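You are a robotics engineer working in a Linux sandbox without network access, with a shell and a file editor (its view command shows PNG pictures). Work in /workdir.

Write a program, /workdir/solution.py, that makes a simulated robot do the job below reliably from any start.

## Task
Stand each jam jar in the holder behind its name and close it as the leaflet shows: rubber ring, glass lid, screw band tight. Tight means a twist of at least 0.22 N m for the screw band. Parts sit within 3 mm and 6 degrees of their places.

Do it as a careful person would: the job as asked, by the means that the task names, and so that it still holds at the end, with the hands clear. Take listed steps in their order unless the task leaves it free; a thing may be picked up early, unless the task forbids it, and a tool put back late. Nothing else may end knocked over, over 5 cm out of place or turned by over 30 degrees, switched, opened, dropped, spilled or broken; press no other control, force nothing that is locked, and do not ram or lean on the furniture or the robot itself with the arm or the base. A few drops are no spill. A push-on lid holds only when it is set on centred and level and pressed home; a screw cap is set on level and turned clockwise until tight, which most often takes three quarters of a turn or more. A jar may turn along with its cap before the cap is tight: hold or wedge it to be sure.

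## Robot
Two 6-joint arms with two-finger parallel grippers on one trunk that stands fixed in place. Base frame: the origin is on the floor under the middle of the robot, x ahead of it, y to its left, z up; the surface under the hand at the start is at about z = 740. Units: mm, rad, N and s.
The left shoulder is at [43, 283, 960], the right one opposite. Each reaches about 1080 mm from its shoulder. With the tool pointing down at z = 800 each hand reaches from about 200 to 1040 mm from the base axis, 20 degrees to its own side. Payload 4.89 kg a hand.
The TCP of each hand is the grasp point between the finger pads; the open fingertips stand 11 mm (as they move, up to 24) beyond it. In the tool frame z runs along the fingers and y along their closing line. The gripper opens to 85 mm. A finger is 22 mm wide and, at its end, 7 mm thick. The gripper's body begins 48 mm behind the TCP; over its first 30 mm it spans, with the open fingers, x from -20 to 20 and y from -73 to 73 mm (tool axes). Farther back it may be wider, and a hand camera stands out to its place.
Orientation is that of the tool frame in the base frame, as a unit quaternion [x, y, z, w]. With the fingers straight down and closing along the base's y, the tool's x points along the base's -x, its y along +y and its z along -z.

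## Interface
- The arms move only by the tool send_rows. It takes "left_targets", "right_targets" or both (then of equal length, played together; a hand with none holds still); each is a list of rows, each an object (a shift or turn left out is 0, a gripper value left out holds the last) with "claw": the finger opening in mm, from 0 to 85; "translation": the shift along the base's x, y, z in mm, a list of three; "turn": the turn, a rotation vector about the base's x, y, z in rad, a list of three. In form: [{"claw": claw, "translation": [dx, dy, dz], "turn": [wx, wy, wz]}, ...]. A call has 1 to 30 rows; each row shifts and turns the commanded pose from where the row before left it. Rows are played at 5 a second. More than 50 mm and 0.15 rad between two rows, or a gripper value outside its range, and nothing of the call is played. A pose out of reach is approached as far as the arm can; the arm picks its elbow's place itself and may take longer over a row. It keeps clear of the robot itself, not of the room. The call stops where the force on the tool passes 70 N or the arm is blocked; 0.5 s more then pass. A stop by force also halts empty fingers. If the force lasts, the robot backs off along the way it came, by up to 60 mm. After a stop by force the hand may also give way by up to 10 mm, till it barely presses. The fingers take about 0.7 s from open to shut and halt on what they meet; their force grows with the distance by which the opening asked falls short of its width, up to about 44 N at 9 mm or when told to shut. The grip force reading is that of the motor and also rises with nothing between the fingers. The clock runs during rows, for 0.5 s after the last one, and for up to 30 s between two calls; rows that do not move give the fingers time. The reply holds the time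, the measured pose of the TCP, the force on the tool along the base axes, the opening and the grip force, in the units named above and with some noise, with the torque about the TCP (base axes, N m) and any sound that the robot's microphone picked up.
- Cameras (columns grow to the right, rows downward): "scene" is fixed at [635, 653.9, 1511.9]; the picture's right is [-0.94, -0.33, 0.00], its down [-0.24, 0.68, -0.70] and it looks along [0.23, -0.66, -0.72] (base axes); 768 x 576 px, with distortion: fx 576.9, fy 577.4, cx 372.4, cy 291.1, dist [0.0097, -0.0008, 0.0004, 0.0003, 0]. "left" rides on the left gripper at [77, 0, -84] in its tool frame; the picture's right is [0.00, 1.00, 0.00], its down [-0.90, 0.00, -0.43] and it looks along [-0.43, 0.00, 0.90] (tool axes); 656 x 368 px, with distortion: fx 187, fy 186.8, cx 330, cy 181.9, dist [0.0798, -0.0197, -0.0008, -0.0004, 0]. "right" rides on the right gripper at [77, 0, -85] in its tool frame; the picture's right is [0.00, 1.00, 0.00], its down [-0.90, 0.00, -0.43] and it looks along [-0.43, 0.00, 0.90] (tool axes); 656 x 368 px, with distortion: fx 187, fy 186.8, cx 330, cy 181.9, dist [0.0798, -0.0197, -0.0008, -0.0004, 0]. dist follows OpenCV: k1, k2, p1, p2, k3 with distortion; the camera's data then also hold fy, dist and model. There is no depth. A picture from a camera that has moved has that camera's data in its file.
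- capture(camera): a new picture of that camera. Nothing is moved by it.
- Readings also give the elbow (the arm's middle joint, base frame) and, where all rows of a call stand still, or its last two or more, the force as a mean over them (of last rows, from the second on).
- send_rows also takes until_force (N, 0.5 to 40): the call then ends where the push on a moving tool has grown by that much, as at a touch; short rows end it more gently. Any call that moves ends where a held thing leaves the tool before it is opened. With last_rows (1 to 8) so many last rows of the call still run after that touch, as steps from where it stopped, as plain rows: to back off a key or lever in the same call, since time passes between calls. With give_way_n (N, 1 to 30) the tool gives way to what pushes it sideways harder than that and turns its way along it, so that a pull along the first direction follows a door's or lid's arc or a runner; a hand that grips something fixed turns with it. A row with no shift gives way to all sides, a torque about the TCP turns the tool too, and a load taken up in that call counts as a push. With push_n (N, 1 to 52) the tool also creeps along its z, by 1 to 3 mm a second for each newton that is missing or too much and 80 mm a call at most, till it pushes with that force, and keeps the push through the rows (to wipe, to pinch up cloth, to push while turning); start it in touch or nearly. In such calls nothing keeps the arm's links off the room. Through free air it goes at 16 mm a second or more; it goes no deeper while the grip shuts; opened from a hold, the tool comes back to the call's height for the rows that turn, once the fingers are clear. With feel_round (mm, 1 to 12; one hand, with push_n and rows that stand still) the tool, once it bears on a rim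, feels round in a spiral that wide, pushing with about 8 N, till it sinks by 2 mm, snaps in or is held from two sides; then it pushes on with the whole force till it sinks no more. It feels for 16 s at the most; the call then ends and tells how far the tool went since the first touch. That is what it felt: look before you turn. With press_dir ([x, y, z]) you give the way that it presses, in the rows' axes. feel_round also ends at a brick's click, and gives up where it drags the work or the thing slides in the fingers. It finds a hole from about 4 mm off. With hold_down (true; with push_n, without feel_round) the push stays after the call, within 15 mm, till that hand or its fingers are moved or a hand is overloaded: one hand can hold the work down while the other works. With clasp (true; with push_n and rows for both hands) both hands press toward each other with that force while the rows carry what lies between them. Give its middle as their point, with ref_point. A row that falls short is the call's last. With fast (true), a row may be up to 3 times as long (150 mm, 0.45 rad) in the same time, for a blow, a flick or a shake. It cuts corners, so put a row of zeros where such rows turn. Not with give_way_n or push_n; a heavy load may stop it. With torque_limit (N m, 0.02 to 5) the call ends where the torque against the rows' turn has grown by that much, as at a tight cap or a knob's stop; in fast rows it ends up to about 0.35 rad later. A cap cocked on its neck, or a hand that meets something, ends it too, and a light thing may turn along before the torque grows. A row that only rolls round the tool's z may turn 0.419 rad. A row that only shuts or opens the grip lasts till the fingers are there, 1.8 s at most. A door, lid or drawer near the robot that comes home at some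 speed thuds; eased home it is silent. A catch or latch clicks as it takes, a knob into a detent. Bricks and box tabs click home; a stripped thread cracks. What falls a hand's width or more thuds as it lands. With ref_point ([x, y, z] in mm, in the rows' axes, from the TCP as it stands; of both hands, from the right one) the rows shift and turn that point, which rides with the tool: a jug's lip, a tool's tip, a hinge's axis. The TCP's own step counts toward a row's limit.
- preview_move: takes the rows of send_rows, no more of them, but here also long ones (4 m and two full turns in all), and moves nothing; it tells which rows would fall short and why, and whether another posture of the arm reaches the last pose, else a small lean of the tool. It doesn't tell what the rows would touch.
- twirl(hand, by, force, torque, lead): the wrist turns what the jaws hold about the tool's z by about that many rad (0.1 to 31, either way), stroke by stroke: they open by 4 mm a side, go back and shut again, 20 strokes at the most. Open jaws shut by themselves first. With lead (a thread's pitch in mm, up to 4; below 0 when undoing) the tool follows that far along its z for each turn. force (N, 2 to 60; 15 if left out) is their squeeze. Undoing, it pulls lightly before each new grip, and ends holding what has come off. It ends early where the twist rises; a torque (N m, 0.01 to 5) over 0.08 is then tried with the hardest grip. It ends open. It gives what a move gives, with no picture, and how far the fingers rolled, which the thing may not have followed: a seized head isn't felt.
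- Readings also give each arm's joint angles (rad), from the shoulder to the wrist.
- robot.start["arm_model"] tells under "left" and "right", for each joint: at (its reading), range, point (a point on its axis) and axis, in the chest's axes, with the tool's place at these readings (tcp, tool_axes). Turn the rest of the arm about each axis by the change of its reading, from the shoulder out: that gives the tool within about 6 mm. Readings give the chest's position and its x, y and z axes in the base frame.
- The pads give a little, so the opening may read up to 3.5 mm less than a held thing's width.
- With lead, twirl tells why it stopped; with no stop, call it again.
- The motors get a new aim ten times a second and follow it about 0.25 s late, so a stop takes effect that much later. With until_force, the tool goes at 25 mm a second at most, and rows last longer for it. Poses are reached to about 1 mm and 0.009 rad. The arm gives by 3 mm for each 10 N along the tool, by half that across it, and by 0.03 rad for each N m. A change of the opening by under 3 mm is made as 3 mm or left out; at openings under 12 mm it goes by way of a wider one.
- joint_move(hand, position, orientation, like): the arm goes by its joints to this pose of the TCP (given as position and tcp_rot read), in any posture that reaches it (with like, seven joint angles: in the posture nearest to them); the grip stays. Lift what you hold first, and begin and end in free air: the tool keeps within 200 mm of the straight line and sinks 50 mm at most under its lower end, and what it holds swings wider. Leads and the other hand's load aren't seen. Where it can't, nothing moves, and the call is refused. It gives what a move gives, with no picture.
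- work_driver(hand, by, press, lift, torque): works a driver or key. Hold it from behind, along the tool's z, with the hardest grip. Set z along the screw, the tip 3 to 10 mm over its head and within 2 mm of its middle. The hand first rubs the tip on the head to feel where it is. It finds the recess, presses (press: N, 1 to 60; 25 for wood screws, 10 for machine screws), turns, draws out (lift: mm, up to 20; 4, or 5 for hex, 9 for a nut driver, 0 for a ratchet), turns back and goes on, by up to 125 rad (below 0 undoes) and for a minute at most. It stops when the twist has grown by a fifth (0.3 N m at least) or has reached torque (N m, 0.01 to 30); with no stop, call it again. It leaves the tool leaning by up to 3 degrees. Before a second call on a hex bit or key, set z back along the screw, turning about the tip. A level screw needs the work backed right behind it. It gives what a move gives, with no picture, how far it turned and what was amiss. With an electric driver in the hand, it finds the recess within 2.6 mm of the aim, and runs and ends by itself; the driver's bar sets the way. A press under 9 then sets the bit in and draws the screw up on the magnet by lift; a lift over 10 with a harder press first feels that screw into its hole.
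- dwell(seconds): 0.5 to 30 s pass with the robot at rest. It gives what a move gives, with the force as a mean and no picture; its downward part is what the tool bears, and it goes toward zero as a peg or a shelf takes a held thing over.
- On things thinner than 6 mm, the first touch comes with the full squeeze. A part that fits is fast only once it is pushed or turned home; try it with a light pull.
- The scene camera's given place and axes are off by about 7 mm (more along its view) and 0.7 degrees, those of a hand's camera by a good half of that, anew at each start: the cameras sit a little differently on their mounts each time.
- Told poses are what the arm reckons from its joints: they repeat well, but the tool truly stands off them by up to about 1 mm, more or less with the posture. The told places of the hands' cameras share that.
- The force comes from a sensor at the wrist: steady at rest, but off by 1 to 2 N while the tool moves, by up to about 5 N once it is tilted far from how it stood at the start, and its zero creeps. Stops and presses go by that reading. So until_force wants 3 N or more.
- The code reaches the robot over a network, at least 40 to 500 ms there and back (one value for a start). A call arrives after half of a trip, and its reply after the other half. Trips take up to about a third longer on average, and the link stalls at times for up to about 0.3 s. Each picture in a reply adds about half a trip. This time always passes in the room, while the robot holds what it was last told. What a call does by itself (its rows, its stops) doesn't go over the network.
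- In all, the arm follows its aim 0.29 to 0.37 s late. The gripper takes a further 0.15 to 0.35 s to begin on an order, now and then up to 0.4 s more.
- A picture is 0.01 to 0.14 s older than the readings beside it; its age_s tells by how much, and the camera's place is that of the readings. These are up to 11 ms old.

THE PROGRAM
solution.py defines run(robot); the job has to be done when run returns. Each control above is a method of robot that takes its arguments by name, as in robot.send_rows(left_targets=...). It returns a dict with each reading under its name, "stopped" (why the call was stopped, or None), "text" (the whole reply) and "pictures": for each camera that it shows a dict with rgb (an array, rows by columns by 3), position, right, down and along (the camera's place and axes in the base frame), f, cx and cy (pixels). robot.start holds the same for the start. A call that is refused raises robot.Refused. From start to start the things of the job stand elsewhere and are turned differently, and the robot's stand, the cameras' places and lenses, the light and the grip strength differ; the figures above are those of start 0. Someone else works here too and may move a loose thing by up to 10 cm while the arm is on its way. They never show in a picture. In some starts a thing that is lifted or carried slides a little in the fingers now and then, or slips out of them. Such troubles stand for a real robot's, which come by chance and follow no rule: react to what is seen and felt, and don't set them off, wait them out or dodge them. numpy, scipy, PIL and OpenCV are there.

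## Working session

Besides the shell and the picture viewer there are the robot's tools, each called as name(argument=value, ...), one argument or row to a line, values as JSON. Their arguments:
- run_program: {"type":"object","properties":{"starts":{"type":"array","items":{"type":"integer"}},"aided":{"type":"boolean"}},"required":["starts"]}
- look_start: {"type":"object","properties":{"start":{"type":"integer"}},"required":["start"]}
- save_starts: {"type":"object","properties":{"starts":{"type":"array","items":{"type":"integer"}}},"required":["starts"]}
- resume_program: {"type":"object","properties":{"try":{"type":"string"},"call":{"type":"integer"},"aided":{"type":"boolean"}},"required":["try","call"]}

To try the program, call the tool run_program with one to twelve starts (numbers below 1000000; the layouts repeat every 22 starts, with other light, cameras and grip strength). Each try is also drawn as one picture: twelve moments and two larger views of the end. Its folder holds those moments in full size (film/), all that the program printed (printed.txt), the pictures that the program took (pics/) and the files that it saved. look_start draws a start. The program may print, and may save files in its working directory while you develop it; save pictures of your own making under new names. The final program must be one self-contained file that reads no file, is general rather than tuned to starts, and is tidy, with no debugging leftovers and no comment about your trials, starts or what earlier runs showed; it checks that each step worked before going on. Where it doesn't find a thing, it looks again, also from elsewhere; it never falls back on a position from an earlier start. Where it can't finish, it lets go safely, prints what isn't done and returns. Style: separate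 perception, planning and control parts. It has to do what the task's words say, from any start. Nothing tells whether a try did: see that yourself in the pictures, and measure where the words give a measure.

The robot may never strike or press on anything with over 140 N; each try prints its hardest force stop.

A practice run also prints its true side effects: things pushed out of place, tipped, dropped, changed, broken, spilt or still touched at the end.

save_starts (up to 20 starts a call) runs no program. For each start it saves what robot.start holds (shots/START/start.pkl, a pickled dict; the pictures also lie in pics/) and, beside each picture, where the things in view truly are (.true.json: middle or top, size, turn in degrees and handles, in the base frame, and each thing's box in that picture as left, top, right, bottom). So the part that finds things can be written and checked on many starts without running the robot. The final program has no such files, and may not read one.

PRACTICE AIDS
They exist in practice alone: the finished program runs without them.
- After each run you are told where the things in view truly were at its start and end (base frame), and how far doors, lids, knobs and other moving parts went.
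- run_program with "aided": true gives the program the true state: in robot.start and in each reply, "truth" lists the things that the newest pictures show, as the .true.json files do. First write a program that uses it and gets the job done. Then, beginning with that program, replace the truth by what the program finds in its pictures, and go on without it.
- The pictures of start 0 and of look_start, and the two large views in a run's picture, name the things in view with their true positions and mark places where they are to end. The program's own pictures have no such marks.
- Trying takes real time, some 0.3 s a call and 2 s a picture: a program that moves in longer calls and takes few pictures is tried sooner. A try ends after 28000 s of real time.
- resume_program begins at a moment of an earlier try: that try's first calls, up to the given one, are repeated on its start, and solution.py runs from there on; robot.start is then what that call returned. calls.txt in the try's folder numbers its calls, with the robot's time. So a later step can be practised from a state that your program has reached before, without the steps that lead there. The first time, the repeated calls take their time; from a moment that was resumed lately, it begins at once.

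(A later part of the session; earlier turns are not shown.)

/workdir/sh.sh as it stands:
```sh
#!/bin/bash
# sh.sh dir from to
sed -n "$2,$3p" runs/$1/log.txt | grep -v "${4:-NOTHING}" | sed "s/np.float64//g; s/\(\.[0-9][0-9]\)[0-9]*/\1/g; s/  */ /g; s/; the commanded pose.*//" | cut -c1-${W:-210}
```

run_program(
  starts=[100,101,102,103,104,105,106,107,108,109,110,111],
  aided=true,
)

```text
start 100: the program ran to its end; ended at 1640 s after 756 calls; force stops 0; side effects: none; picture: runs/034_start100/film.png
truly, at the start (base frame, mm): marble jar holder middle [892.0, -10.0, 755.0], turned -79.0 degrees; strawberry jam jar middle [914.0, 239.0, 783.0], turned -91.0 degrees; apricot jam jar middle [912.0, 159.0, 783.0], turned -91.0 degrees; plum jam jar middle [925.0, 410.0, 783.0], turned 1.0 degrees; gooseberry jam jar middle [916.0, 319.0, 783.0], turned -91.0 degrees; rubber ring middle [835.0, 400.0, 762.0], turned -91.0 degrees; rubber ring middle [834.0, 320.0, 762.0], turned -91.0 degrees; rubber ring middle [832.0, 240.0, 762.0], turned -91.0 degrees; rubber ring middle [830.0, 160.0, 762.0], turned -91.0 degrees; glass lid middle [814.0, -166.0, 753.0], turned -89.0 degrees; glass lid middle [816.0, -246.0, 753.0], turned -89.0 degrees; glass lid middle [819.0, -326.0, 753.0], turned -89.0 degrees; glass lid middle [821.0, -406.0, 753.0], turned -89.0 degrees; screw band middle [896.0, -164.0, 762.0], turned -179.0 degrees; screw band middle [898.0, -244.0, 762.0], turned -179.0 degrees; screw band middle [901.0, -324.0, 762.0], turned -179.0 degrees
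truly, at the end (base frame, mm): marble jar holder middle [887.0, 5.0, 755.0], turned -78.0 degrees; strawberry jam jar middle [926.0, 56.0, 783.0], turned -78.0 degrees; apricot jam jar middle [944.0, -24.0, 783.0], turned -78.0 degrees; plum jam jar middle [848.0, 38.0, 783.0], turned 103.0 degrees; gooseberry jam jar middle [866.0, -42.0, 783.0], turned -78.0 degrees; glass lid middle [848.0, 38.0, 817.0], turned -69.0 degrees; glass lid middle [866.0, -41.0, 817.0], turned -78.0 degrees; glass lid middle [926.0, 56.0, 817.0], turned -64.0 degrees; glass lid middle [943.0, -24.0, 817.0], turned -79.0 degrees; screw band middle [944.0, -24.0, 815.0], turned 112.0 degrees; screw band middle [866.0, -42.0, 815.0], turned 111.0 degrees; screw band middle [848.0, 38.0, 815.0], turned 111.0 degrees; screw band middle [926.0, 56.0, 815.0], turned 110.0 degrees; jam lid board middle [866.0, -284.0, 746.0], turned -89.0 degrees; jam jar board middle [881.0, 279.0, 751.0], turned -91.0 degrees
Setback: the pocket for gooseberry now holds jar.
Setback: no rubber ring was found.
All four jars stand closed behind their names.

start 101: the program ran to its end; ended at 1102 s after 596 calls; force stops 0; side effects: none; picture: runs/034_start101/film.png
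truly, at the start (base frame, mm): marble jar holder middle [909.0, -4.0, 755.0], turned -74.0 degrees; strawberry jam jar middle [930.0, 242.0, 783.0], turned -94.0 degrees; apricot jam jar middle [925.0, 163.0, 783.0], turned -94.0 degrees; plum jam jar middle [955.0, 391.0, 783.0], turned 70.0 degrees; gooseberry jam jar middle [935.0, 322.0, 783.0], turned -94.0 degrees; rubber ring middle [858.0, 407.0, 762.0], turned -94.0 degrees; rubber ring middle [853.0, 327.0, 762.0], turned -94.0 degrees; rubber ring middle [848.0, 248.0, 762.0], turned -94.0 degrees; rubber ring middle [843.0, 168.0, 762.0], turned -94.0 degrees; glass lid middle [857.0, -165.0, 753.0], turned -90.0 degrees; glass lid middle [857.0, -245.0, 753.0], turned -90.0 degrees; glass lid middle [857.0, -325.0, 753.0], turned -90.0 degrees; glass lid middle [857.0, -405.0, 753.0], turned -90.0 degrees; screw band middle [939.0, -165.0, 762.0], turned 180.0 degrees; screw band middle [939.0, -245.0, 762.0], turned 180.0 degrees; screw band middle [939.0, -325.0, 762.0], turned 180.0 degrees
truly, at the end (base frame, mm): marble jar holder middle [902.0, 21.0, 755.0], turned -73.0 degrees; strawberry jam jar middle [938.0, 74.0, 783.0], turned -72.0 degrees; apricot jam jar middle [961.0, -5.0, 783.0], turned -73.0 degrees; plum jam jar middle [862.0, 51.0, 783.0], turned 109.0 degrees; gooseberry jam jar middle [885.0, -28.0, 783.0], turned -73.0 degrees; glass lid middle [939.0, 74.0, 817.0], turned -69.0 degrees; glass lid middle [961.0, -5.0, 817.0], turned -74.0 degrees; glass lid middle [862.0, 52.0, 817.0], turned -71.0 degrees; glass lid middle [885.0, -27.0, 817.0], turned -72.0 degrees; screw band middle [961.0, -5.0, 815.0], turned 105.0 degrees; screw band middle [885.0, -28.0, 815.0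], turned 107.0 degrees; screw band middle [862.0, 51.0, 815.0], turned 108.0 degrees; screw band middle [938.0, 74.0, 815.0], turned 110.0 degrees; jam jar board middle [900.0, 286.0, 751.0], turned -93.0 degrees; jam lid board middle [905.0, -285.0, 746.0], turned -90.0 degrees
All four jars stand closed behind their names.

start 102: the program ran to its end; ended at 4547 s after 1468 calls; force stops 0; side effects: none; picture: runs/034_start102/film.png
truly, at the start (base frame, mm): marble jar holder middle [930.0, 7.0, 755.0], turned -93.0 degrees; strawberry jam jar middle [904.0, 223.0, 783.0], turned -5.0 degrees; apricot jam jar middle [917.0, 143.0, 783.0], turned 157.0 degrees; plum jam jar middle [893.0, 418.0, 783.0], turned -122.0 degrees; gooseberry jam jar middle [912.0, 322.0, 783.0], turned -84.0 degrees; rubber ring middle [822.0, 392.0, 762.0], turned -84.0 degrees; rubber ring middle [830.0, 313.0, 762.0], turned -84.0 degrees; rubber ring middle [839.0, 233.0, 762.0], turned -84.0 degrees; rubber ring middle [848.0, 154.0, 762.0], turned -84.0 degrees; glass lid middle [821.0, -178.0, 753.0], turned -80.0 degrees; glass lid middle [834.0, -257.0, 753.0], turned -80.0 degrees; glass lid middle [848.0, -335.0, 753.0], turned -80.0 degrees; glass lid middle [861.0, -414.0, 753.0], turned -80.0 degrees; screw band middle [902.0, -164.0, 762.0], turned -170.0 degrees; screw band middle [915.0, -243.0, 762.0], turned -170.0 degrees; screw band middle [929.0, -322.0, 762.0], turned -170.0 degrees
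truly, at the end (base frame, mm): marble jar holder middle [926.0, 5.0, 755.0], turned -93.0 degrees; strawberry jam jar middle [977.0, 43.0, 783.0], turned 87.0 degrees; apricot jam jar middle [972.0, -39.0, 783.0], turned -93.0 degrees; plum jam jar middle [897.0, 48.0, 783.0], turned -93.0 degrees; gooseberry jam jar middle [893.0, -34.0, 783.0], turned -93.0 degrees; rubber ring middle [1020.0, -131.0, 761.0], turned -25.0 degrees; glass lid middle [821.0, -178.0, 753.0], turned -80.0 degrees; glass lid middle [978.0, 44.0, 817.0], turned -82.0 degrees; glass lid middle [892.0, -34.0, 817.0], turned -86.0 degrees; glass lid middle [897.0, 48.0, 817.0], turned -84.0 degrees; screw band middle [977.0, 43.0, 815.0], turned 120.0 degrees; screw band middle [893.0, -34.0, 815.0], turned 117.0 degrees; screw band middle [897.0, 48.0, 815.0], turned 117.0 degrees; screw band middle [942.0, -401.0, 762.0], turned -170.0 degrees; jam jar board middle [882.0, 278.0, 751.0], turned -84.0 degrees; jam lid board middle [889.0, -288.0, 746.0], turned -80.0 degrees
Setback: the pocket for apricot now holds jar.
Setback: no rubber ring was found.
Setback: no rubber ring was found.
Setback: no rubber ring was found.
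Setback: no rubber ring was found.
Setback: no rubber ring was found.
Setback: no rubber ring was found.
Setback: no rubber ring was found.
Setback: no rubber ring was found.
Not done: apricot: no rubber ring; apricot: no glass lid; apricot: no screw band

start 103: the program ran to its end; ended at 1100 s after 614 calls; force stops 0; side effects: none; picture: runs/034_start103/film.png
truly, at the start (base frame, mm): marble jar holder middle [871.0, -5.0, 755.0], turned -92.0 degrees; strawberry jam jar middle [917.0, 233.0, 783.0], turned -95.0 degrees; apricot jam jar middle [911.0, 153.0, 783.0], turned -95.0 degrees; plum jam jar middle [943.0, 384.0, 783.0], turned -148.0 degrees; gooseberry jam jar middle [923.0, 313.0, 783.0], turned -95.0 degrees; rubber ring middle [848.0, 399.0, 762.0], turned -95.0 degrees; rubber ring middle [842.0, 319.0, 762.0], turned -95.0 degrees; rubber ring middle [835.0, 239.0, 762.0], turned -95.0 degrees; rubber ring middle [829.0, 160.0, 762.0], turned -95.0 degrees; glass lid middle [831.0, -148.0, 753.0], turned -91.0 degrees; glass lid middle [830.0, -228.0, 753.0], turned -91.0 degrees; glass lid middle [828.0, -308.0, 753.0], turned -91.0 degrees; glass lid middle [827.0, -388.0, 753.0], turned -91.0 degrees; screw band middle [913.0, -149.0, 762.0], turned 179.0 degrees; screw band middle [912.0, -229.0, 762.0], turned 179.0 degrees; screw band middle [910.0, -309.0, 762.0], turned 179.0 degrees
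truly, at the end (base frame, mm): marble jar holder middle [869.0, -4.0, 755.0], turned -92.0 degrees; strawberry jam jar middle [920.0, 35.0, 783.0], turned -90.0 degrees; apricot jam jar middle [917.0, -47.0, 783.0], turned -92.0 degrees; plum jam jar middle [841.0, 38.0, 783.0], turned -90.0 degrees; gooseberry jam jar middle [838.0, -44.0, 783.0], turned -91.0 degrees; glass lid middle [840.0, 38.0, 817.0], turned -93.0 degrees; glass lid middle [920.0, 35.0, 817.0], turned -89.0 degrees; glass lid middle [837.0, -44.0, 817.0], turned -91.0 degrees; glass lid middle [918.0, -47.0, 817.0], turned -91.0 degrees; screw band middle [841.0, 38.0, 815.0], turned 103.0 degrees; screw band middle [838.0, -44.0, 815.0], turned 106.0 degrees; screw band middle [917.0, -47.0, 815.0], turned 152.0 degrees; screw band middle [920.0, 35.0, 815.0], turned 105.0 degrees; jam lid board middle [877.0, -269.0, 746.0], turned -91.0 degrees; jam jar board middle [886.0, 275.0, 751.0], turned -95.0 degrees
All four jars stand closed behind their names.

start 104: the program ran to its end; ended at 1074 s after 613 calls; force stops 0; side effects: none; picture: runs/034_start104/film.png
truly, at the start (base frame, mm): marble jar holder middle [915.0, -10.0, 755.0], turned -85.0 degrees; strawberry jam jar middle [907.0, 231.0, 783.0], turned -90.0 degrees; apricot jam jar middle [908.0, 151.0, 783.0], turned -90.0 degrees; plum jam jar middle [906.0, 391.0, 783.0], turned -90.0 degrees; gooseberry jam jar middle [907.0, 311.0, 783.0], turned -90.0 degrees; rubber ring middle [824.0, 391.0, 762.0], turned -90.0 degrees; rubber ring middle [825.0, 311.0, 762.0], turned -90.0 degrees; rubber ring middle [825.0, 231.0, 762.0], turned -90.0 degrees; rubber ring middle [826.0, 151.0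, 762.0], turned -90.0 degrees; glass lid middle [819.0, -171.0, 753.0], turned -85.0 degrees; glass lid middle [826.0, -251.0, 753.0], turned -85.0 degrees; glass lid middle [833.0, -331.0, 753.0], turned -85.0 degrees; glass lid middle [840.0, -410.0, 753.0], turned -85.0 degrees; screw band middle [901.0, -156.0, 762.0], turned 180.0 degrees; screw band middle [907.0, -244.0, 762.0], turned -175.0 degrees; screw band middle [915.0, -323.0, 762.0], turned -175.0 degrees
truly, at the end (base frame, mm): marble jar holder middle [917.0, 2.0, 755.0], turned -84.0 degrees; strawberry jam jar middle [962.0, 48.0, 783.0], turned -82.0 degrees; apricot jam jar middle [970.0, -34.0, 783.0], turned -84.0 degrees; plum jam jar middle [882.0, 39.0, 783.0], turned -82.0 degrees; gooseberry jam jar middle [891.0, -42.0, 783.0], turned -83.0 degrees; glass lid middle [962.0, 48.0, 817.0], turned -76.0 degrees; glass lid middle [971.0, -34.0, 817.0], turned -79.0 degrees; glass lid middle [882.0, 40.0, 817.0], turned -77.0 degrees; glass lid middle [892.0, -42.0, 817.0], turned -76.0 degrees; screw band middle [970.0, -34.0, 815.0], turned 107.0 degrees; screw band middle [882.0, 39.0, 815.0], turned 118.0 degrees; screw band middle [891.0, -42.0, 815.0], turned 118.0 degrees; screw band middle [962.0, 48.0, 815.0], turned 117.0 degrees; jam jar board middle [873.0, 271.0, 751.0], turned -90.0 degrees; jam lid board middle [877.0, -287.0, 746.0], turned -85.0 degrees
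All four jars stand closed behind their names.

start 105: the program ran to its end; ended at 1086 s after 600 calls; force stops 0; side effects: none; picture: runs/034_start105/film.png
truly, at the start (base frame, mm): marble jar holder middle [911.0, -56.0, 755.0], turned -89.0 degrees; strawberry jam jar middle [924.0, 176.0, 783.0], turned -86.0 degrees; apricot jam jar middle [942.0, 116.0, 783.0], turned -82.0 degrees; plum jam jar middle [913.0, 368.0, 783.0], turned 11.0 degrees; gooseberry jam jar middle [918.0, 274.0, 783.0], turned -82.0 degrees; rubber ring middle [826.0, 341.0, 762.0], turned -82.0 degrees; rubber ring middle [837.0, 262.0, 762.0], turned -82.0 degrees; rubber ring middle [849.0, 183.0, 762.0], turned -82.0 degrees; rubber ring middle [860.0, 104.0, 762.0], turned -82.0 degrees; glass lid middle [853.0, -203.0, 753.0], turned -88.0 degrees; glass lid middle [855.0, -283.0, 753.0], turned -88.0 degrees; glass lid middle [858.0, -363.0, 753.0], turned -88.0 degrees; glass lid middle [861.0, -443.0, 753.0], turned -88.0 degrees; screw band middle [935.0, -201.0, 762.0], turned -178.0 degrees; screw band middle [937.0, -281.0, 762.0], turned -178.0 degrees; screw band middle [940.0, -360.0, 762.0], turned -178.0 degrees
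truly, at the end (base frame, mm): marble jar holder middle [906.0, -49.0, 755.0], turned -88.0 degrees; strawberry jam jar middle [954.0, -5.0, 783.0], turned 92.0 degrees; apricot jam jar middle [957.0, -88.0, 783.0], turned -88.0 degrees; plum jam jar middle [875.0, -9.0, 783.0], turned 94.0 degrees; gooseberry jam jar middle [877.0, -91.0, 783.0], turned -87.0 degrees; glass lid middle [953.0, -5.0, 817.0], turned -86.0 degrees; glass lid middle [957.0, -88.0, 817.0], turned -73.0 degrees; glass lid middle [877.0, -90.0, 817.0], turned -85.0 degrees; glass lid middle [875.0, -9.0, 817.0], turned -85.0 degrees; screw band middle [957.0, -88.0, 815.0], turned 110.0 degrees; screw band middle [877.0, -91.0, 815.0], turned 109.0 degrees; screw band middle [875.0, -9.0, 815.0], turned 114.0 degrees; screw band middle [954.0, -5.0, 815.0], turned 109.0 degrees; jam lid board middle [905.0, -322.0, 746.0], turned -88.0 degrees; jam jar board middle [890.0, 230.0, 751.0], turned -82.0 degrees
All four jars stand closed behind their names.

start 106: the program ran to its end; ended at 1235 s after 623 calls; force stops 0; side effects: none; picture: runs/034_start106/film.png
truly, at the start (base frame, mm): marble jar holder middle [941.0, -20.0, 755.0], turned -86.0 degrees; strawberry jam jar middle [917.0, 239.0, 783.0], turned -85.0 degrees; apricot jam jar middle [925.0, 159.0, 783.0], turned -85.0 degrees; plum jam jar middle [888.0, 406.0, 783.0], turned -30.0 degrees; gooseberry jam jar middle [910.0, 318.0, 783.0], turned -85.0 degrees; rubber ring middle [821.0, 390.0, 762.0], turned -85.0 degrees; rubber ring middle [828.0, 310.0, 762.0], turned -85.0 degrees; rubber ring middle [836.0, 231.0, 762.0], turned -85.0 degrees; rubber ring middle [843.0, 151.0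, 762.0], turned -85.0 degrees; glass lid middle [857.0, -165.0, 753.0], turned -90.0 degrees; glass lid middle [857.0, -245.0, 753.0], turned -90.0 degrees; glass lid middle [857.0, -325.0, 753.0], turned -90.0 degrees; glass lid middle [857.0, -405.0, 753.0], turned -90.0 degrees; screw band middle [939.0, -165.0, 762.0], turned 180.0 degrees; screw band middle [939.0, -245.0, 762.0], turned 180.0 degrees; screw band middle [939.0, -325.0, 762.0], turned 180.0 degrees
truly, at the end (base frame, mm): marble jar holder middle [943.0, -10.0, 755.0], turned -86.0 degrees; strawberry jam jar middle [989.0, 35.0, 783.0], turned 96.0 degrees; apricot jam jar middle [995.0, -47.0, 783.0], turned -86.0 degrees; plum jam jar middle [910.0, 29.0, 783.0], turned 97.0 degrees; gooseberry jam jar middle [916.0, -53.0, 783.0], turned -85.0 degrees; glass lid middle [990.0, 36.0, 817.0], turned -86.0 degrees; glass lid middle [996.0, -47.0, 817.0], turned -88.0 degrees; glass lid middle [910.0, 29.0, 817.0], turned -83.0 degrees; glass lid middle [916.0, -53.0, 817.0], turned -86.0 degrees; screw band middle [989.0, 35.0, 815.0], turned 107.0 degrees; screw band middle [910.0, 29.0, 815.0], turned 109.0 degrees; screw band middle [916.0, -53.0, 815.0], turned 105.0 degrees; screw band middle [995.0, -47.0, 815.0], turned 106.0 degrees; jam jar board middle [880.0, 275.0, 751.0], turned -85.0 degrees; jam lid board middle [905.0, -285.0, 746.0], turned -90.0 degrees
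Setback: the fingers met something beside a jar.
Setback: the fingers met something beside a jar.
All four jars stand closed behind their names.

start 107: the program ran to its end; ended at 1282 s after 651 calls; force stops 0; side effects: none; picture: runs/034_start107/film.png
truly, at the start (base frame, mm): marble jar holder middle [890.0, -90.0, 755.0], turned -94.0 degrees; strawberry jam jar middle [937.0, 143.0, 783.0], turned -91.0 degrees; apricot jam jar middle [935.0, 63.0, 783.0], turned -91.0 degrees; plum jam jar middle [941.0, 302.0, 783.0], turned -91.0 degrees; gooseberry jam jar middle [939.0, 222.0, 783.0], turned -91.0 degrees; rubber ring middle [859.0, 304.0, 762.0], turned -91.0 degrees; rubber ring middle [857.0, 225.0, 762.0], turned -91.0 degrees; rubber ring middle [855.0, 145.0, 762.0], turned -91.0 degrees; rubber ring middle [853.0, 65.0, 762.0], turned -91.0 degrees; glass lid middle [840.0, -254.0, 753.0], turned -86.0 degrees; glass lid middle [845.0, -334.0, 753.0], turned -86.0 degrees; glass lid middle [851.0, -414.0, 753.0], turned -86.0 degrees; glass lid middle [856.0, -494.0, 753.0], turned -86.0 degrees; screw band middle [922.0, -249.0, 762.0], turned -176.0 degrees; screw band middle [927.0, -329.0, 762.0], turned -176.0 degrees; screw band middle [933.0, -408.0, 762.0], turned -176.0 degrees
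truly, at the end (base frame, mm): marble jar holder middle [875.0, -86.0, 755.0], turned -93.0 degrees; strawberry jam jar middle [927.0, -48.0, 783.0], turned -91.0 degrees; apricot jam jar middle [922.0, -130.0, 783.0], turned -93.0 degrees; plum jam jar middle [847.0, -43.0, 783.0], turned -93.0 degrees; gooseberry jam jar middle [842.0, -125.0, 783.0], turned -95.0 degrees; glass lid middle [927.0, -47.0, 817.0], turned -87.0 degrees; glass lid middle [842.0, -124.0, 817.0], turned -90.0 degrees; glass lid middle [847.0, -43.0, 817.0], turned -90.0 degrees; glass lid middle [922.0, -130.0, 817.0], turned -88.0 degrees; screw band middle [847.0, -43.0, 815.0], turned 113.0 degrees; screw band middle [842.0, -125.0, 815.0], turned 110.0 degrees; screw band middle [922.0, -130.0, 815.0], turned 113.0 degrees; screw band middle [927.0, -48.0, 815.0], turned -133.0 degrees; jam lid board middle [896.0, -371.0, 746.0], turned -86.0 degrees
All four jars stand closed behind their names.

start 108: the program ran to its end; ended at 1344 s after 628 calls; force stops 0; side effects: none; picture: runs/034_start108/film.png
truly, at the start (base frame, mm): marble jar holder middle [874.0, 78.0, 755.0], turned -92.0 degrees; strawberry jam jar middle [916.0, 315.0, 783.0], turned -98.0 degrees; apricot jam jar middle [905.0, 236.0, 783.0], turned -98.0 degrees; plum jam jar middle [931.0, 493.0, 783.0], turned -114.0 degrees; gooseberry jam jar middle [927.0, 395.0, 783.0], turned -98.0 degrees; rubber ring middle [857.0, 485.0, 762.0], turned -98.0 degrees; rubber ring middle [846.0, 406.0, 762.0], turned -98.0 degrees; rubber ring middle [835.0, 327.0, 762.0], turned -98.0 degrees; rubber ring middle [824.0, 247.0, 762.0], turned -98.0 degrees; glass lid middle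 [857.0, -65.0, 753.0], turned -90.0 degrees; glass lid middle [857.0, -145.0, 753.0], turned -90.0 degrees; glass lid middle [857.0, -225.0, 753.0], turned -90.0 degrees; glass lid middle [857.0, -305.0, 753.0], turned -90.0 degrees; screw band middle [939.0, -65.0, 762.0], turned 180.0 degrees; screw band middle [939.0, -145.0, 762.0], turned 180.0 degrees; screw band middle [939.0, -225.0, 762.0], turned 180.0 degrees
truly, at the end (base frame, mm): marble jar holder middle [867.0, 72.0, 755.0], turned -93.0 degrees; strawberry jam jar middle [919.0, 111.0, 783.0], turned -91.0 degrees; apricot jam jar middle [914.0, 28.0, 783.0], turned -92.0 degrees; plum jam jar middle [839.0, 114.0, 783.0], turned -90.0 degrees; gooseberry jam jar middle [835.0, 32.0, 783.0], turned -91.0 degrees; glass lid middle [918.0, 110.0, 817.0], turned -92.0 degrees; glass lid middle [839.0, 114.0, 817.0], turned -90.0 degrees; glass lid middle [914.0, 28.0, 817.0], turned -91.0 degrees; glass lid middle [835.0, 33.0, 817.0], turned -91.0 degrees; screw band middle [914.0, 28.0, 815.0], turned 90.0 degrees; screw band middle [919.0, 111.0, 815.0], turned 111.0 degrees; screw band middle [839.0, 114.0, 815.0], turned 111.0 degrees; screw band middle [835.0, 32.0, 815.0], turned 109.0 degrees; jam jar board middle [888.0, 360.0, 751.0], turned -98.0 degrees; teal t-shirt middle [956.0, -479.0, 774.0], its own corners (two of the hem, then the upper outer ends) [[956.0, -548.0, 742.0], [957.0, -492.0, 741.0], [1050.0, -451.0, 741.0], [875.0, -538.0, 745.0]], the middle of its top edge [962.0, -388.0, 741.0], 21% lying open
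Setback: the right camera's pictures of the holder do not agree.
All four jars stand closed behind their names.

start 109: the program ran to its end; ended at 1237 s after 735 calls; force stops 0; side effects: none; picture: runs/034_start109/film.png
truly, at the start (base frame, mm): marble jar holder middle [876.0, 26.0, 755.0], turned -93.0 degrees; strawberry jam jar middle [939.0, 285.0, 783.0], turned -83.0 degrees; apricot jam jar middle [948.0, 205.0, 783.0], turned -83.0 degrees; plum jam jar middle [921.0, 444.0, 783.0], turned -83.0 degrees; gooseberry jam jar middle [930.0, 364.0, 783.0], turned -83.0 degrees; rubber ring middle [839.0, 434.0, 762.0], turned -83.0 degrees; rubber ring middle [849.0, 355.0, 762.0], turned -83.0 degrees; rubber ring middle [858.0, 275.0, 762.0], turned -83.0 degrees; rubber ring middle [867.0, 196.0, 762.0], turned -83.0 degrees; glass lid middle [857.0, -115.0, 753.0], turned -90.0 degrees; glass lid middle [857.0, -195.0, 753.0], turned -90.0 degrees; glass lid middle [857.0, -275.0, 753.0], turned -90.0 degrees; glass lid middle [857.0, -355.0, 753.0], turned -90.0 degrees; screw band middle [939.0, -115.0, 762.0], turned 180.0 degrees; screw band middle [939.0, -195.0, 762.0], turned 180.0 degrees; screw band middle [939.0, -275.0, 762.0], turned 180.0 degrees
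truly, at the end (base frame, mm): marble jar holder middle [870.0, 18.0, 755.0], turned -93.0 degrees; strawberry jam jar middle [922.0, 56.0, 783.0], turned -93.0 degrees; apricot jam jar middle [917.0, -26.0, 783.0], turned -93.0 degrees; plum jam jar middle [918.0, 282.0, 776.0], turned 139.0 degrees; gooseberry jam jar middle [838.0, -21.0, 783.0], turned -94.0 degrees; rubber ring middle [673.0, 224.0, 742.0], turned -173.0 degrees; glass lid middle [838.0, -21.0, 817.0], turned -95.0 degrees; glass lid middle [922.0, 57.0, 817.0], turned -96.0 degrees; glass lid middle [857.0, -275.0, 753.0], turned -90.0 degrees; glass lid middle [917.0, -26.0, 817.0], turned -94.0 degrees; screw band middle [939.0, -115.0, 762.0], turned 180.0 degrees; screw band middle [922.0, 56.0, 815.0], turned 108.0 degrees; screw band middle [838.0, -21.0, 815.0], turned 108.0 degrees; screw band middle [917.0, -26.0, 815.0], turned -87.0 degrees; jam jar board middle [905.0, 314.0, 751.0], turned -82.0 degrees; jam lid board middle [905.0, -235.0, 746.0], turned -90.0 degrees
Setback: the left hand did not arrive (stopped in row 8 (left hand): the held thing left the tool; the commanded pose is now the measured one).
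Setback: no jar was found.
Setback: no jar was found.
Setback: no jar was found.
Setback: no jar was found.
Setback: no jar was found.
Setback: no jar was found.
Setback: no jar was found.
Setback: a rubber ring slipped out of the fingers.
Setback: a leaning rubber ring has to be laid flat first.
Setback: the left hand did not arrive (stopped in row 7 (left hand): the held thing left the tool; the commanded pose is now the measured one).
Setback: a rubber ring slipped out of the fingers.
Setback: a rubber ring slipped out of the fingers.
Setback: a rubber ring slipped out of the fingers.
Setback: a leaning rubber ring has to be laid flat first.
Not done: plum: no jar; plum: no rubber ring; plum: no glass lid; plum: no screw band

start 110: the program ran to its end; ended at 1098 s after 592 calls; force stops 0; side effects: none; picture: runs/034_start110/film.png
truly, at the start (base frame, mm): marble jar holder middle [877.0, -1.0, 755.0], turned -86.0 degrees; strawberry jam jar middle [947.0, 236.0, 783.0], turned -86.0 degrees; apricot jam jar middle [950.0, 137.0, 783.0], turned -19.0 degrees; plum jam jar middle [936.0, 396.0, 783.0], turned -86.0 degrees; gooseberry jam jar middle [942.0, 316.0, 783.0], turned -86.0 degrees; rubber ring middle [854.0, 390.0, 762.0], turned -86.0 degrees; rubber ring middle [860.0, 310.0, 762.0], turned -86.0 degrees; rubber ring middle [866.0, 231.0, 762.0], turned -86.0 degrees; rubber ring middle [871.0, 151.0, 762.0], turned -86.0 degrees; glass lid middle [849.0, -148.0, 753.0], turned -93.0 degrees; glass lid middle [845.0, -228.0, 753.0], turned -93.0 degrees; glass lid middle [841.0, -308.0, 753.0], turned -93.0 degrees; glass lid middle [838.0, -388.0, 753.0], turned -93.0 degrees; screw band middle [930.0, -152.0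, 762.0], turned 177.0 degrees; screw band middle [927.0, -232.0, 762.0], turned 177.0 degrees; screw band middle [923.0, -312.0, 762.0], turned 177.0 degrees
truly, at the end (base frame, mm): marble jar holder middle [869.0, 0.0, 755.0], turned -86.0 degrees; strawberry jam jar middle [916.0, 44.0, 783.0], turned -84.0 degrees; apricot jam jar middle [921.0, -39.0, 783.0], turned 94.0 degrees; plum jam jar middle [836.0, 38.0, 783.0], turned -84.0 degrees; gooseberry jam jar middle [842.0, -44.0, 783.0], turned -85.0 degrees; glass lid middle [921.0, -39.0, 817.0], turned -90.0 degrees; glass lid middle [836.0, 38.0, 817.0], turned -87.0 degrees; glass lid middle [842.0, -43.0, 817.0], turned -90.0 degrees; glass lid middle [917.0, 44.0, 817.0], turned -88.0 degrees; screw band middle [921.0, -39.0, 815.0], turned 103.0 degrees; screw band middle [836.0, 38.0, 815.0], turned 106.0 degrees; screw band middle [842.0, -44.0, 815.0], turned 104.0 degrees; screw band middle [916.0, 44.0, 815.0], turned 106.0 degrees; jam lid board middle [891.0, -270.0, 746.0], turned -93.0 degrees; jam jar board middle [911.0, 274.0, 751.0], turned -86.0 degrees
All four jars stand closed behind their names.

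start 111: the program ran to its end; ended at 1082 s after 633 calls; force stops 0; side effects: none; picture: runs/034_start111/film.png
truly, at the start (base frame, mm): marble jar holder middle [906.0, 11.0, 755.0], turned -89.0 degrees; strawberry jam jar middle [935.0, 239.0, 783.0], turned -86.0 degrees; apricot jam jar middle [942.0, 159.0, 783.0], turned -86.0 degrees; plum jam jar middle [923.0, 398.0, 783.0], turned -86.0 degrees; gooseberry jam jar middle [929.0, 318.0, 783.0], turned -86.0 degrees; rubber ring middle [841.0, 392.0, 762.0], turned -86.0 degrees; rubber ring middle [848.0, 312.0, 762.0], turned -86.0 degrees; rubber ring middle [854.0, 232.0, 762.0], turned -86.0 degrees; rubber ring middle [860.0, 153.0, 762.0], turned -86.0 degrees; glass lid middle [795.0, -175.0, 753.0], turned -74.0 degrees; glass lid middle [816.0, -252.0, 753.0], turned -74.0 degrees; glass lid middle [838.0, -329.0, 753.0], turned -74.0 degrees; glass lid middle [860.0, -406.0, 753.0], turned -74.0 degrees; screw band middle [874.0, -153.0, 762.0], turned -164.0 degrees; screw band middle [895.0, -230.0, 762.0], turned -164.0 degrees; screw band middle [917.0, -307.0, 762.0], turned -164.0 degrees
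truly, at the end (base frame, mm): marble jar holder middle [897.0, 6.0, 755.0], turned -89.0 degrees; strawberry jam jar middle [946.0, 47.0, 783.0], turned -89.0 degrees; apricot jam jar middle [947.0, -35.0, 783.0], turned -89.0 degrees; plum jam jar middle [866.0, 47.0, 783.0], turned -89.0 degrees; gooseberry jam jar middle [867.0, -36.0, 783.0], turned -90.0 degrees; glass lid middle [946.0, 48.0, 817.0], turned -73.0 degrees; glass lid middle [947.0, -35.0, 817.0], turned -73.0 degrees; glass lid middle [867.0, -35.0, 817.0], turned -78.0 degrees; glass lid middle [866.0, 47.0, 817.0], turned -73.0 degrees; screw band middle [947.0, -35.0, 815.0], turned 121.0 degrees; screw band middle [866.0, 47.0, 815.0], turned 121.0 degrees; screw band middle [867.0, -36.0, 815.0], turned 119.0 degrees; screw band middle [946.0, 47.0, 815.0], turned 121.0 degrees; jam lid board middle [873.0, -278.0, 746.0], turned -74.0 degrees; jam jar board middle [898.0, 276.0, 751.0], turned -86.0 degrees
All four jars stand closed behind their names.
```

```bash
cd /workdir; grep -n '!!' runs/034_start102/log.txt | head -3; grep -n '!!' runs/034_start109/log.txt | head -3;  grep -n '!!' runs/034_start100/log.txt | head -3; grep -n '!!' runs/034_start106/log.txt | head -3;  grep -n '!!' runs/034_start108/log.txt | head -3; cat rp.py trk.py
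```

```text
494:!! Setback: the pocket for apricot now holds jar.
629:!! Setback: no rubber ring was found.
750:!! Setback: no rubber ring was found.
150:!! Setback: the left hand did not arrive (stopped in row 8 (left hand): the held thing left the tool; the commanded pose is now the measured one).
209:!! Setback: no jar was found.
228:!! Setback: no jar was found.
378:!! Setback: the pocket for gooseberry now holds jar.
499:!! Setback: no rubber ring was found.
931:!! All four jars stand closed behind their names.
78:!! Setback: the fingers met something beside a jar.
90:!! Setback: the fingers met something beside a jar.
775:!! All four jars stand closed behind their names.
48:!! Setback: the right camera's pictures of the holder do not agree.
774:!! All four jars stand closed behind their names.
# replay helper: yields (dir, picture number, function, line, previous lines) from logs
from dv import *
import re,os
def vec(s): return np.array([float(x) for x in s.split()])
KN={k.name:k for k in KINDS}
def events(pat='027_*'):
    for d in sorted(glob.glob('/workdir/runs/'+pat)):
        n=None;by=None
        if not os.path.exists(d+'/log.txt'): continue
        for l in open(d+'/log.txt'):
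            m=re.match(r'#(\d+) pic \w+ (\S+)',l)
            if m: n=int(m[1]);by=m[2]
            m=re.match(r'  = (\w+) (.*)',l)
            if m: yield d.split('/')[-1],n,by,m[1],m[2]
def holds(pat='027_*'):
    last=None
    for d,n,by,f,t in events(pat):
        if f=='measure_closely' and t!='None': k=KN[t.split(' [')[0]];last=None
        if f=='measure_hold':
            m=re.match(r'(.*) off \[(.*?)\] d \[(.*?)\] lean (\S+) dl (\S+)',t)
            if m:
                k=KN[m[1]];h=Hold(k,vec(m[2])-vec(m[3]),math.radians(float(m[4])-float(m[5])),k.width);last=Hold(k,vec(m[2]),math.radians(float(m[4])),k.width)
                yield d,n,h,last
            elif last: yield d,n,last,None
import os
M2=pickle.load(open('/workdir/mounts2.pkl','rb')) if os.path.exists('/workdir/mounts2.pkl') else {}
def Q(d,n):
    v=P(d,n)
    if (d,v.h) in M2: v.seat(M2[d,v.h])
    return v
KEY={'jar':'jam jar','rubber ring':'ring','glass lid':'lid','screw band':'band'};MID={'jar':31,'rubber ring':2,'glass lid':1,'screw band':10}
def true(v,kind,pos):
    T=[t for t in v.truth if KEY[kind.name] in t['name'] and 'board' not in t['name']]
    if not T: return None,None
    t=min(T,key=lambda t:np.linalg.norm(np.array(t['centre'])-up(MID[kind.name])-pos));return np.array(t['centre'])-up(MID[kind.name]),t
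def radial(v,o,c):
    """median radial offset (mm) of the picture's edge from outline o about centre c"""
    t=trace(v,o,2);out=(o.points-c)*[1,1,0];out/=np.linalg.norm(out,axis=1,keepdims=True)
    sc=((v.project(o.points+out)-v.project(o.points))*t[1]).sum(1);w=(t[2]>0.4)&(np.abs(sc)>.3)
    return -np.median(misfit(v,o.points,t)[w]/t[2][w]/sc[w]) if w.sum()>8 else np.nan
# trk.py dir name x y : truth of the thing nearest to a place, whenever it changes
import pickle,glob,sys,re,numpy as np
d,name=sys.argv[1:3];p=np.array([float(a) for a in sys.argv[3:5]]);lo=int(sys.argv[5]) if len(sys.argv)>5 else 0;hi=int(sys.argv[6]) if len(sys.argv)>6 else 9999
last=None
for n in sorted(int(re.findall(r'p(\d+)\.pkl',f)[0]) for f in glob.glob(f'runs/{d}/p*.pkl')):
    if not lo<=n<=hi: continue
    r=pickle.load(open(f'runs/{d}/p{n}.pkl','rb'));T=[t for t in r.get('truth') or [] if name in t['name'] and np.hypot(*(np.array(t['centre'][:2])-p))<60]
    s=str([(t['centre'],t['tilt'],t['yaw']) for t in T])
    if T and s!=last: print(n,r['by'][1:],s);last=s
```

```bash
cd /workdir; W=200 ./sh.sh 034_start102 464 510; echo; W=200 ./sh.sh 034_start100 348 380
```

```text
#375 t599.5 r move<settle<hover [671.3, 38.9, 848.1] [-3.6, 0.0, 0.2] F [-0.1, -0.9, 0.0] Mz 0.01 w 41.6 29.4 
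#376 t601.5 r press<sink<lower [671.3, 38.8, 839.5] [-3.6, 0.0, 0.2] F [-0.1, -0.1, 1.3] Mz 0.02 w 41.6 29.5 
#377 t603.4 r press<sink<lower [671.3, 38.8, 839.5] [-3.6, 0.0, 0.2] F [-0.7, -0.4, 3.5] Mz 0.01 w 41.6 29.0 
#378 t604.9 r grip<release<leave [671.1, 38.9, 838.2] [-3.6, 0.0, 0.2] F [-0.1, -0.1, 0.5] Mz 0.04 w 53.5 0.2 
#379 t606.1 r move<rise<go [671.2, 38.8, 858.8] [-3.6, 0.0, 0.2] F [0.4, -0.2, 0.5] Mz 0.01 w 53.5 0.0 
#380 t607.6 r move<go<look_into [748.4, 35.6, 859.2] [-3.2, 0.1, -0.3] F [-0.5, -0.3, -0.3] Mz 0.01 w 53.5 0.1 
#381 pic right look<look_into<lay_lid
 = read_pocket ['jar', 'ring', ' lid'] [671.38 38.91] | true-est [0.62 0.09 0. ] tilt 0 yaw -84.0 glass
#382 t610.9 r move<go<search [900.5, -269.7, 949.6] [-0.1, -0.2, 0.0] F [-0.5, 0.3, 0.2] Mz 0.0 w 85.1 0.1 
#383 pic right look<search<choose
 = find_parts glass lid [ 821. -177. 752.]1.00 [ 834. -256. 752.]0.96
 = find_parts screw band [ 915. -243. 752.]1.00 [ 928. -322. 752.]1.00 [ 902. -164. 752.]0.99 [ 941. -401. 752.]0.94
#384 t613.8 r move<go<choose [821.1, -177.1, 849.9] [-0.1, -0.2, 0.0] F [0.6, -0.6, 1.0] Mz 0.02 w 85.1 0.1 
#385 t615.4 r move<go<choose [821.4, -177.2, 812.5] [-0.1, 0.2, -0.2] F [-0.6, -0.1, -0.2] Mz 0.03 w 85.1 0.1 
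#386 pic right look<choose<fetch
 = measure_closely glass lid [ 820.71 -177.75 752. ] sh 0.99 yaw 0 slope 0 | true-est [ 0.29 -0.25 0. ] tilt 0 yaw -80.0 glass
#387 t616.8 r move<fetch<add [820.4, -177.8, 797.7] [-0.1, 0.2, -0.2] F [0.1, -0.6, -0.1] Mz 0.01 w 56.4 0.0 
#388 t617.9 r move<settle<fetch [820.7, -177.7, 789.7] [0.5, -0.3, -0.0] F [-0.8, -0.5, 0.8] Mz 0.01 w 56.4 0.2 
#389 t619.1 r move<settle<fetch [820.6, -177.8, 789.6] [-0.1, 0.5, 0.2] F [-0.8, -0.7, 0.7] Mz 0.01 w 56.4 0.2 
#390 t620.2 r move<settle<fetch [820.7, -177.7, 789.9] [-0.1, -0.3, 0.0] F [-0.1, -1.0, 0.5] Mz 0.02 w 56.4 0.1 
#391 t622.0 r feel<fetch<add [821.3, -177.2, 776.1] [-0.1, -0.2, 0.0] F [0.2, -0.3, -0.2] Mz 0.01 w 56.4 0.0 
#392 t624.1 r grip<fetch<add [821.3, -177.2, 776.2] [-0.1, -0.2, 0.0] F [-0.1, 0.1, 0.2] Mz 0.01 w 41.6 29.7 
#393 t625.7 r move<fetch<add [821.0, -177.2, 799.7] [-0.1, -0.2, 0.0] F [0.1, -0.3, -0.4] Mz 0.0 w 41.6 29.4 
#394 pic right look<still_holds<check_hold
 = measure_hold glass lid off [ -1.11 -0.15 -23.41] d [-0.51 -0.15 0.79] lean 0.0 dl 0.0 | true-est [ 1.11 0.35 -0.29] tilt 0 yaw -80.0 glass
#395 t627.7 r move<rise<go [821.2, -177.4, 862.1] [-0.1, -0.3, 0.0] F [-0.8, -0.3, -1.2] Mz 0.02 w 41.6 29.2 
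#396 t629.9 r move<go<look_into [823.0, -50.6, 862.1] [-3.0, 0.1, 0.2] F [0.3, -0.5, -1.5] Mz 0.01 w 41.6 29.0 
#397 pic right look<look_into<lay_lid
 = measure_hold glass lid off [ -1.11 -0.12 -23.69] d [ 0. 0.03 -0.28] lean 0.0 dl 0.0 | true-est [ 1.11 0.67 -0.41] tilt 0 yaw -83.0 glass
 = read_pocket ['jar'] [746.05 -47.08] | true-est [0.95 0.08 0. ] tilt 0 yaw -92.0 apric
!! Setback: the pocket for apricot now holds jar.
#398 pic right look<still_holds<put_back
 = measure_hold glass lid off [ -1.08 -0.13 -23.66] d [ 0.03 -0.01 0.03] lean 0.0 dl 0.0 | true-est [ 1.09 -0.33 -0.44] tilt 0 yaw -83.0 glass
#399 t632.7 r move<hover<put_back [821.5, -177.6, 862.0] [-0.3, 0.2, -0.2] F [-0.3, 0.1, -0.5] Mz 0.02 w 41.6 29.8 
#400 t635.2 r move<settle<hover [821.4, -177.5, 789.7] [0.2, -0.2, 0.1] F [0.6, 0.1, -0.3] Mz 0.03 w 41.6 28.8 
#401 t636.3 r move<settle<hover [821.3, -177.5, 789.4] [-0.3, 0.2, -0.2] F [0.0, -0.4, -0.6] Mz 0.02 w 41.6 29.4 
#402 t637.5 r move<settle<hover [821.4, -177.5, 789.6] [0.2, -0.2, 0.1] F [-0.4, -0.6, 0.2] Mz 0.02 w 41.6 29.0 
#403 t638.6 r move<settle<hover [821.3, -177.5, 789.5] [0.2, -0.2, 0.1] F [-0.3, -0.4, 0.2] Mz 0.02 w 41.6 29.3 
#404 t639.7 r move<settle<hover [821.3, -177.5, 789.3] [-0.3, 0.2, -0.2] F [-0.1, -0.2, -0.3] Mz 0.01 w 41.6 29.1 
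#405 t640.9 r move<settle<hover [821.6, -177.7, 790.3] [-0.3, 0.2, -0.2] F [-0.2, 0.0, -0.3] Mz 0.01 w 41.6 28.8 
#406 t642.0 r move<settle<hover [822.3, -177.1, 790.2] [0.2, -0.2, 0.1] F [-0.3, -0.7, -0.4] Mz -0.01 w 41.6 29.6 
#407 t643.1 r move<settle<hover [821.4, -177.7, 790.1] [0.2, -0.2, 0.1] F [-0.3, -0.9, -0.3] Mz 0.01 w 41.6 29.2 
#408 t645.7 r feel<put_back<free_hands [821.7, -177.9, 776.5] [0.2, -0.2, 0.1] F [-0.4, -0.6, 0.1] Mz 0.02 w 41.6 29.1 
#409 t647.2 r grip<release<put_back [821.7, -178.0, 776.5] [0.2, 0.1, 0.5] F [-0.8, -1.1, -0.4] Mz 0.02 w 53.5 0.0 
#410 t649.1 r move<rise<free_hands [821.7, -177.9, 860.3] [0.2, 0.3, 0.3] F [-0.2, -0.2, -0.7] Mz 0.0 w 53.5 0.0 
#411 t651.9 r move<go<park [560.0, -400.0, 949.5] [-0.2, -0.0, -0.1] F [0.7, 0.2, 0.6] Mz 0.02 w 53.5 0.1 
#412 t654.8 l move<go<search [900.0, 269.3, 948.9] [-0.0, 0.1, -0.2] F [-0.8, 0.0, 0.0] Mz -0.02 w 85.1 0.0 

#278 t483.3 l press<sink<lay_ring [741.5, 44.3, 830.7] [11.3, 0.0, 0.0] F [0.9, 1.5, 0.6] Mz 0.02 w 42.4 0.5 
#279 t485.0 l grip<release<leave [741.3, 44.3, 829.6] [11.3, 0.0, -0.1] F [0.7, 0.2, -0.2] Mz 0.03 w 53.2 0.0 
#280 t486.7 l move<rise<go [741.4, 44.3, 859.4] [11.3, 0.0, -0.1] F [0.3, 0.4, -0.8] Mz 0.01 w 53.2 0.1 
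#281 t488.3 l move<go<look_into [816.2, 59.3, 859.6] [11.3, 0.1, 0.0] F [0.1, 0.6, -0.5] Mz 0.02 w 53.2 0.0 
#282 pic left look<look_into<centre_ring
 = read_pocket ['jar', 'ring'] [741.1 44.23] | true-est [-0.1 0.77 0. ] tilt 0 yaw -80.0 rubbe
 = ring_offset [0.53 0.46]
#283 t492.0 l move<go<park [559.8, 400.4, 949.4] [0.1, -0.2, -0.2] F [0.7, 0.4, -0.4] Mz 0.01 w 53.2 0.1 
#284 t495.1 r move<go<search [900.3, -269.1, 949.7] [0.1, 0.0, 0.0] F [0.0, 0.4, 0.2] Mz -0.02 w 85.2 0.0 
#285 pic right look<search<choose
 = find_parts glass lid [ 818. -325. 752.]1.00 [ 816. -245. 752.]1.00 [ 814. -165. 752.]1.00 [ 820. -405. 752.]0.80
 = find_parts screw band [ 898. -244. 752.]1.00 [ 896. -163. 752.]1.00 [ 900. -324. 752.]0.99 [ 902. -404. 752.]0.88
#286 t498.4 r move<go<choose [817.8, -324.8, 850.3] [0.0, -0.1, 0.0] F [0.1, 0.4, 0.6] Mz -0.01 w 85.2 0.1 
#287 t500.0 r move<go<choose [818.1, -324.6, 812.9] [0.0, 0.0, 0.0] F [0.6, -0.1, 0.5] Mz 0.0 w 85.2 0.0 
#288 pic right look<choose<fetch
 = measure_closely glass lid [ 818.26 -325.32 752. ] sh 1.00 yaw 0 slope 0 | true-est [ 0.74 -0.68 0. ] tilt 0 yaw -89.0 glass
#289 t502.4 r move<fetch<add [818.2, -324.7, 797.9] [0.0, -0.1, 0.0] F [0.2, 0.9, 0.6] Mz 0.0 w 55.9 0.0 
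#290 t503.8 r move<settle<fetch [817.6, -325.6, 789.4] [0.0, 0.0, 0.0] F [0.1, 0.9, 0.3] Mz -0.01 w 55.9 0.2 
#291 t505.0 r move<settle<fetch [817.6, -325.5, 789.5] [0.0, -0.1, 0.0] F [0.0, 1.1, 0.2] Mz -0.01 w 55.9 0.1 
#292 t506.3 r move<settle<fetch [818.4, -325.4, 789.7] [0.0, -0.1, 0.0] F [-0.4, 1.1, 0.1] Mz 0.0 w 55.9 0.0 
#293 t508.2 r feel<fetch<add [818.8, -325.2, 776.0] [0.0, -0.1, 0.0] F [0.0, 0.1, 0.5] Mz 0.01 w 55.9 0.0 
#294 t510.6 r grip<fetch<add [818.8, -325.2, 776.3] [0.0, -0.1, 0.0] F [-0.4, -0.1, 3.3] Mz 0.0 w 42.4 20.5 
#295 t512.3 r move<fetch<add [818.3, -325.4, 799.9] [-0.0, -0.1, 0.1] F [0.4, 0.3, -0.8] Mz -0.02 w 42.4 20.7 
#296 pic right look<still_holds<check_hold
 = measure_hold glass lid off [ -1. 0.12 -23.83] d [-0.46 0.12 0.47] lean 0.0 dl 0.0 | true-est [ 0.7 -0.72 -0.07] tilt 0 yaw -89.0 glass
#297 t514.6 r move<rise<go [818.3, -325.4, 862.4] [-0.0, -0.1, 0.1] F [0.4, 0.8, -0.9] Mz -0.01 w 42.4 21.1 
#298 t517.9 r move<go<look_into [754.9, -36.9, 862.0] [10.8, 0.2, 0.0] F [-0.1, 0.0, 0.1] Mz 0.0 w 42.4 20.7 
#299 pic right look<look_into<lay_lid
 = measure_hold glass lid off [ -0.73 0. -24.32] d [ 0.27 -0.12 -0.5 ] lean 0.0 dl 0.0 | true-est [0.82 0.04 0.32] tilt 0 yaw -78.0 glass
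 = read_pocket ['jar'] [677.96 -51.21] | true-est [0.04 0.21 0. ] tilt 0 yaw -80.0 goose
!! Setback: the pocket for gooseberry now holds jar.
#300 pic right look<still_holds<put_back
 = measure_hold glass lid off [ -0.68 0.01 -24.4 ] d [ 0.05 0.01 -0.07] lean 0.0 dl 0.0 | true-est [-0.23 0.02 0.4 ] tilt 0 yaw -78.0 glass
```

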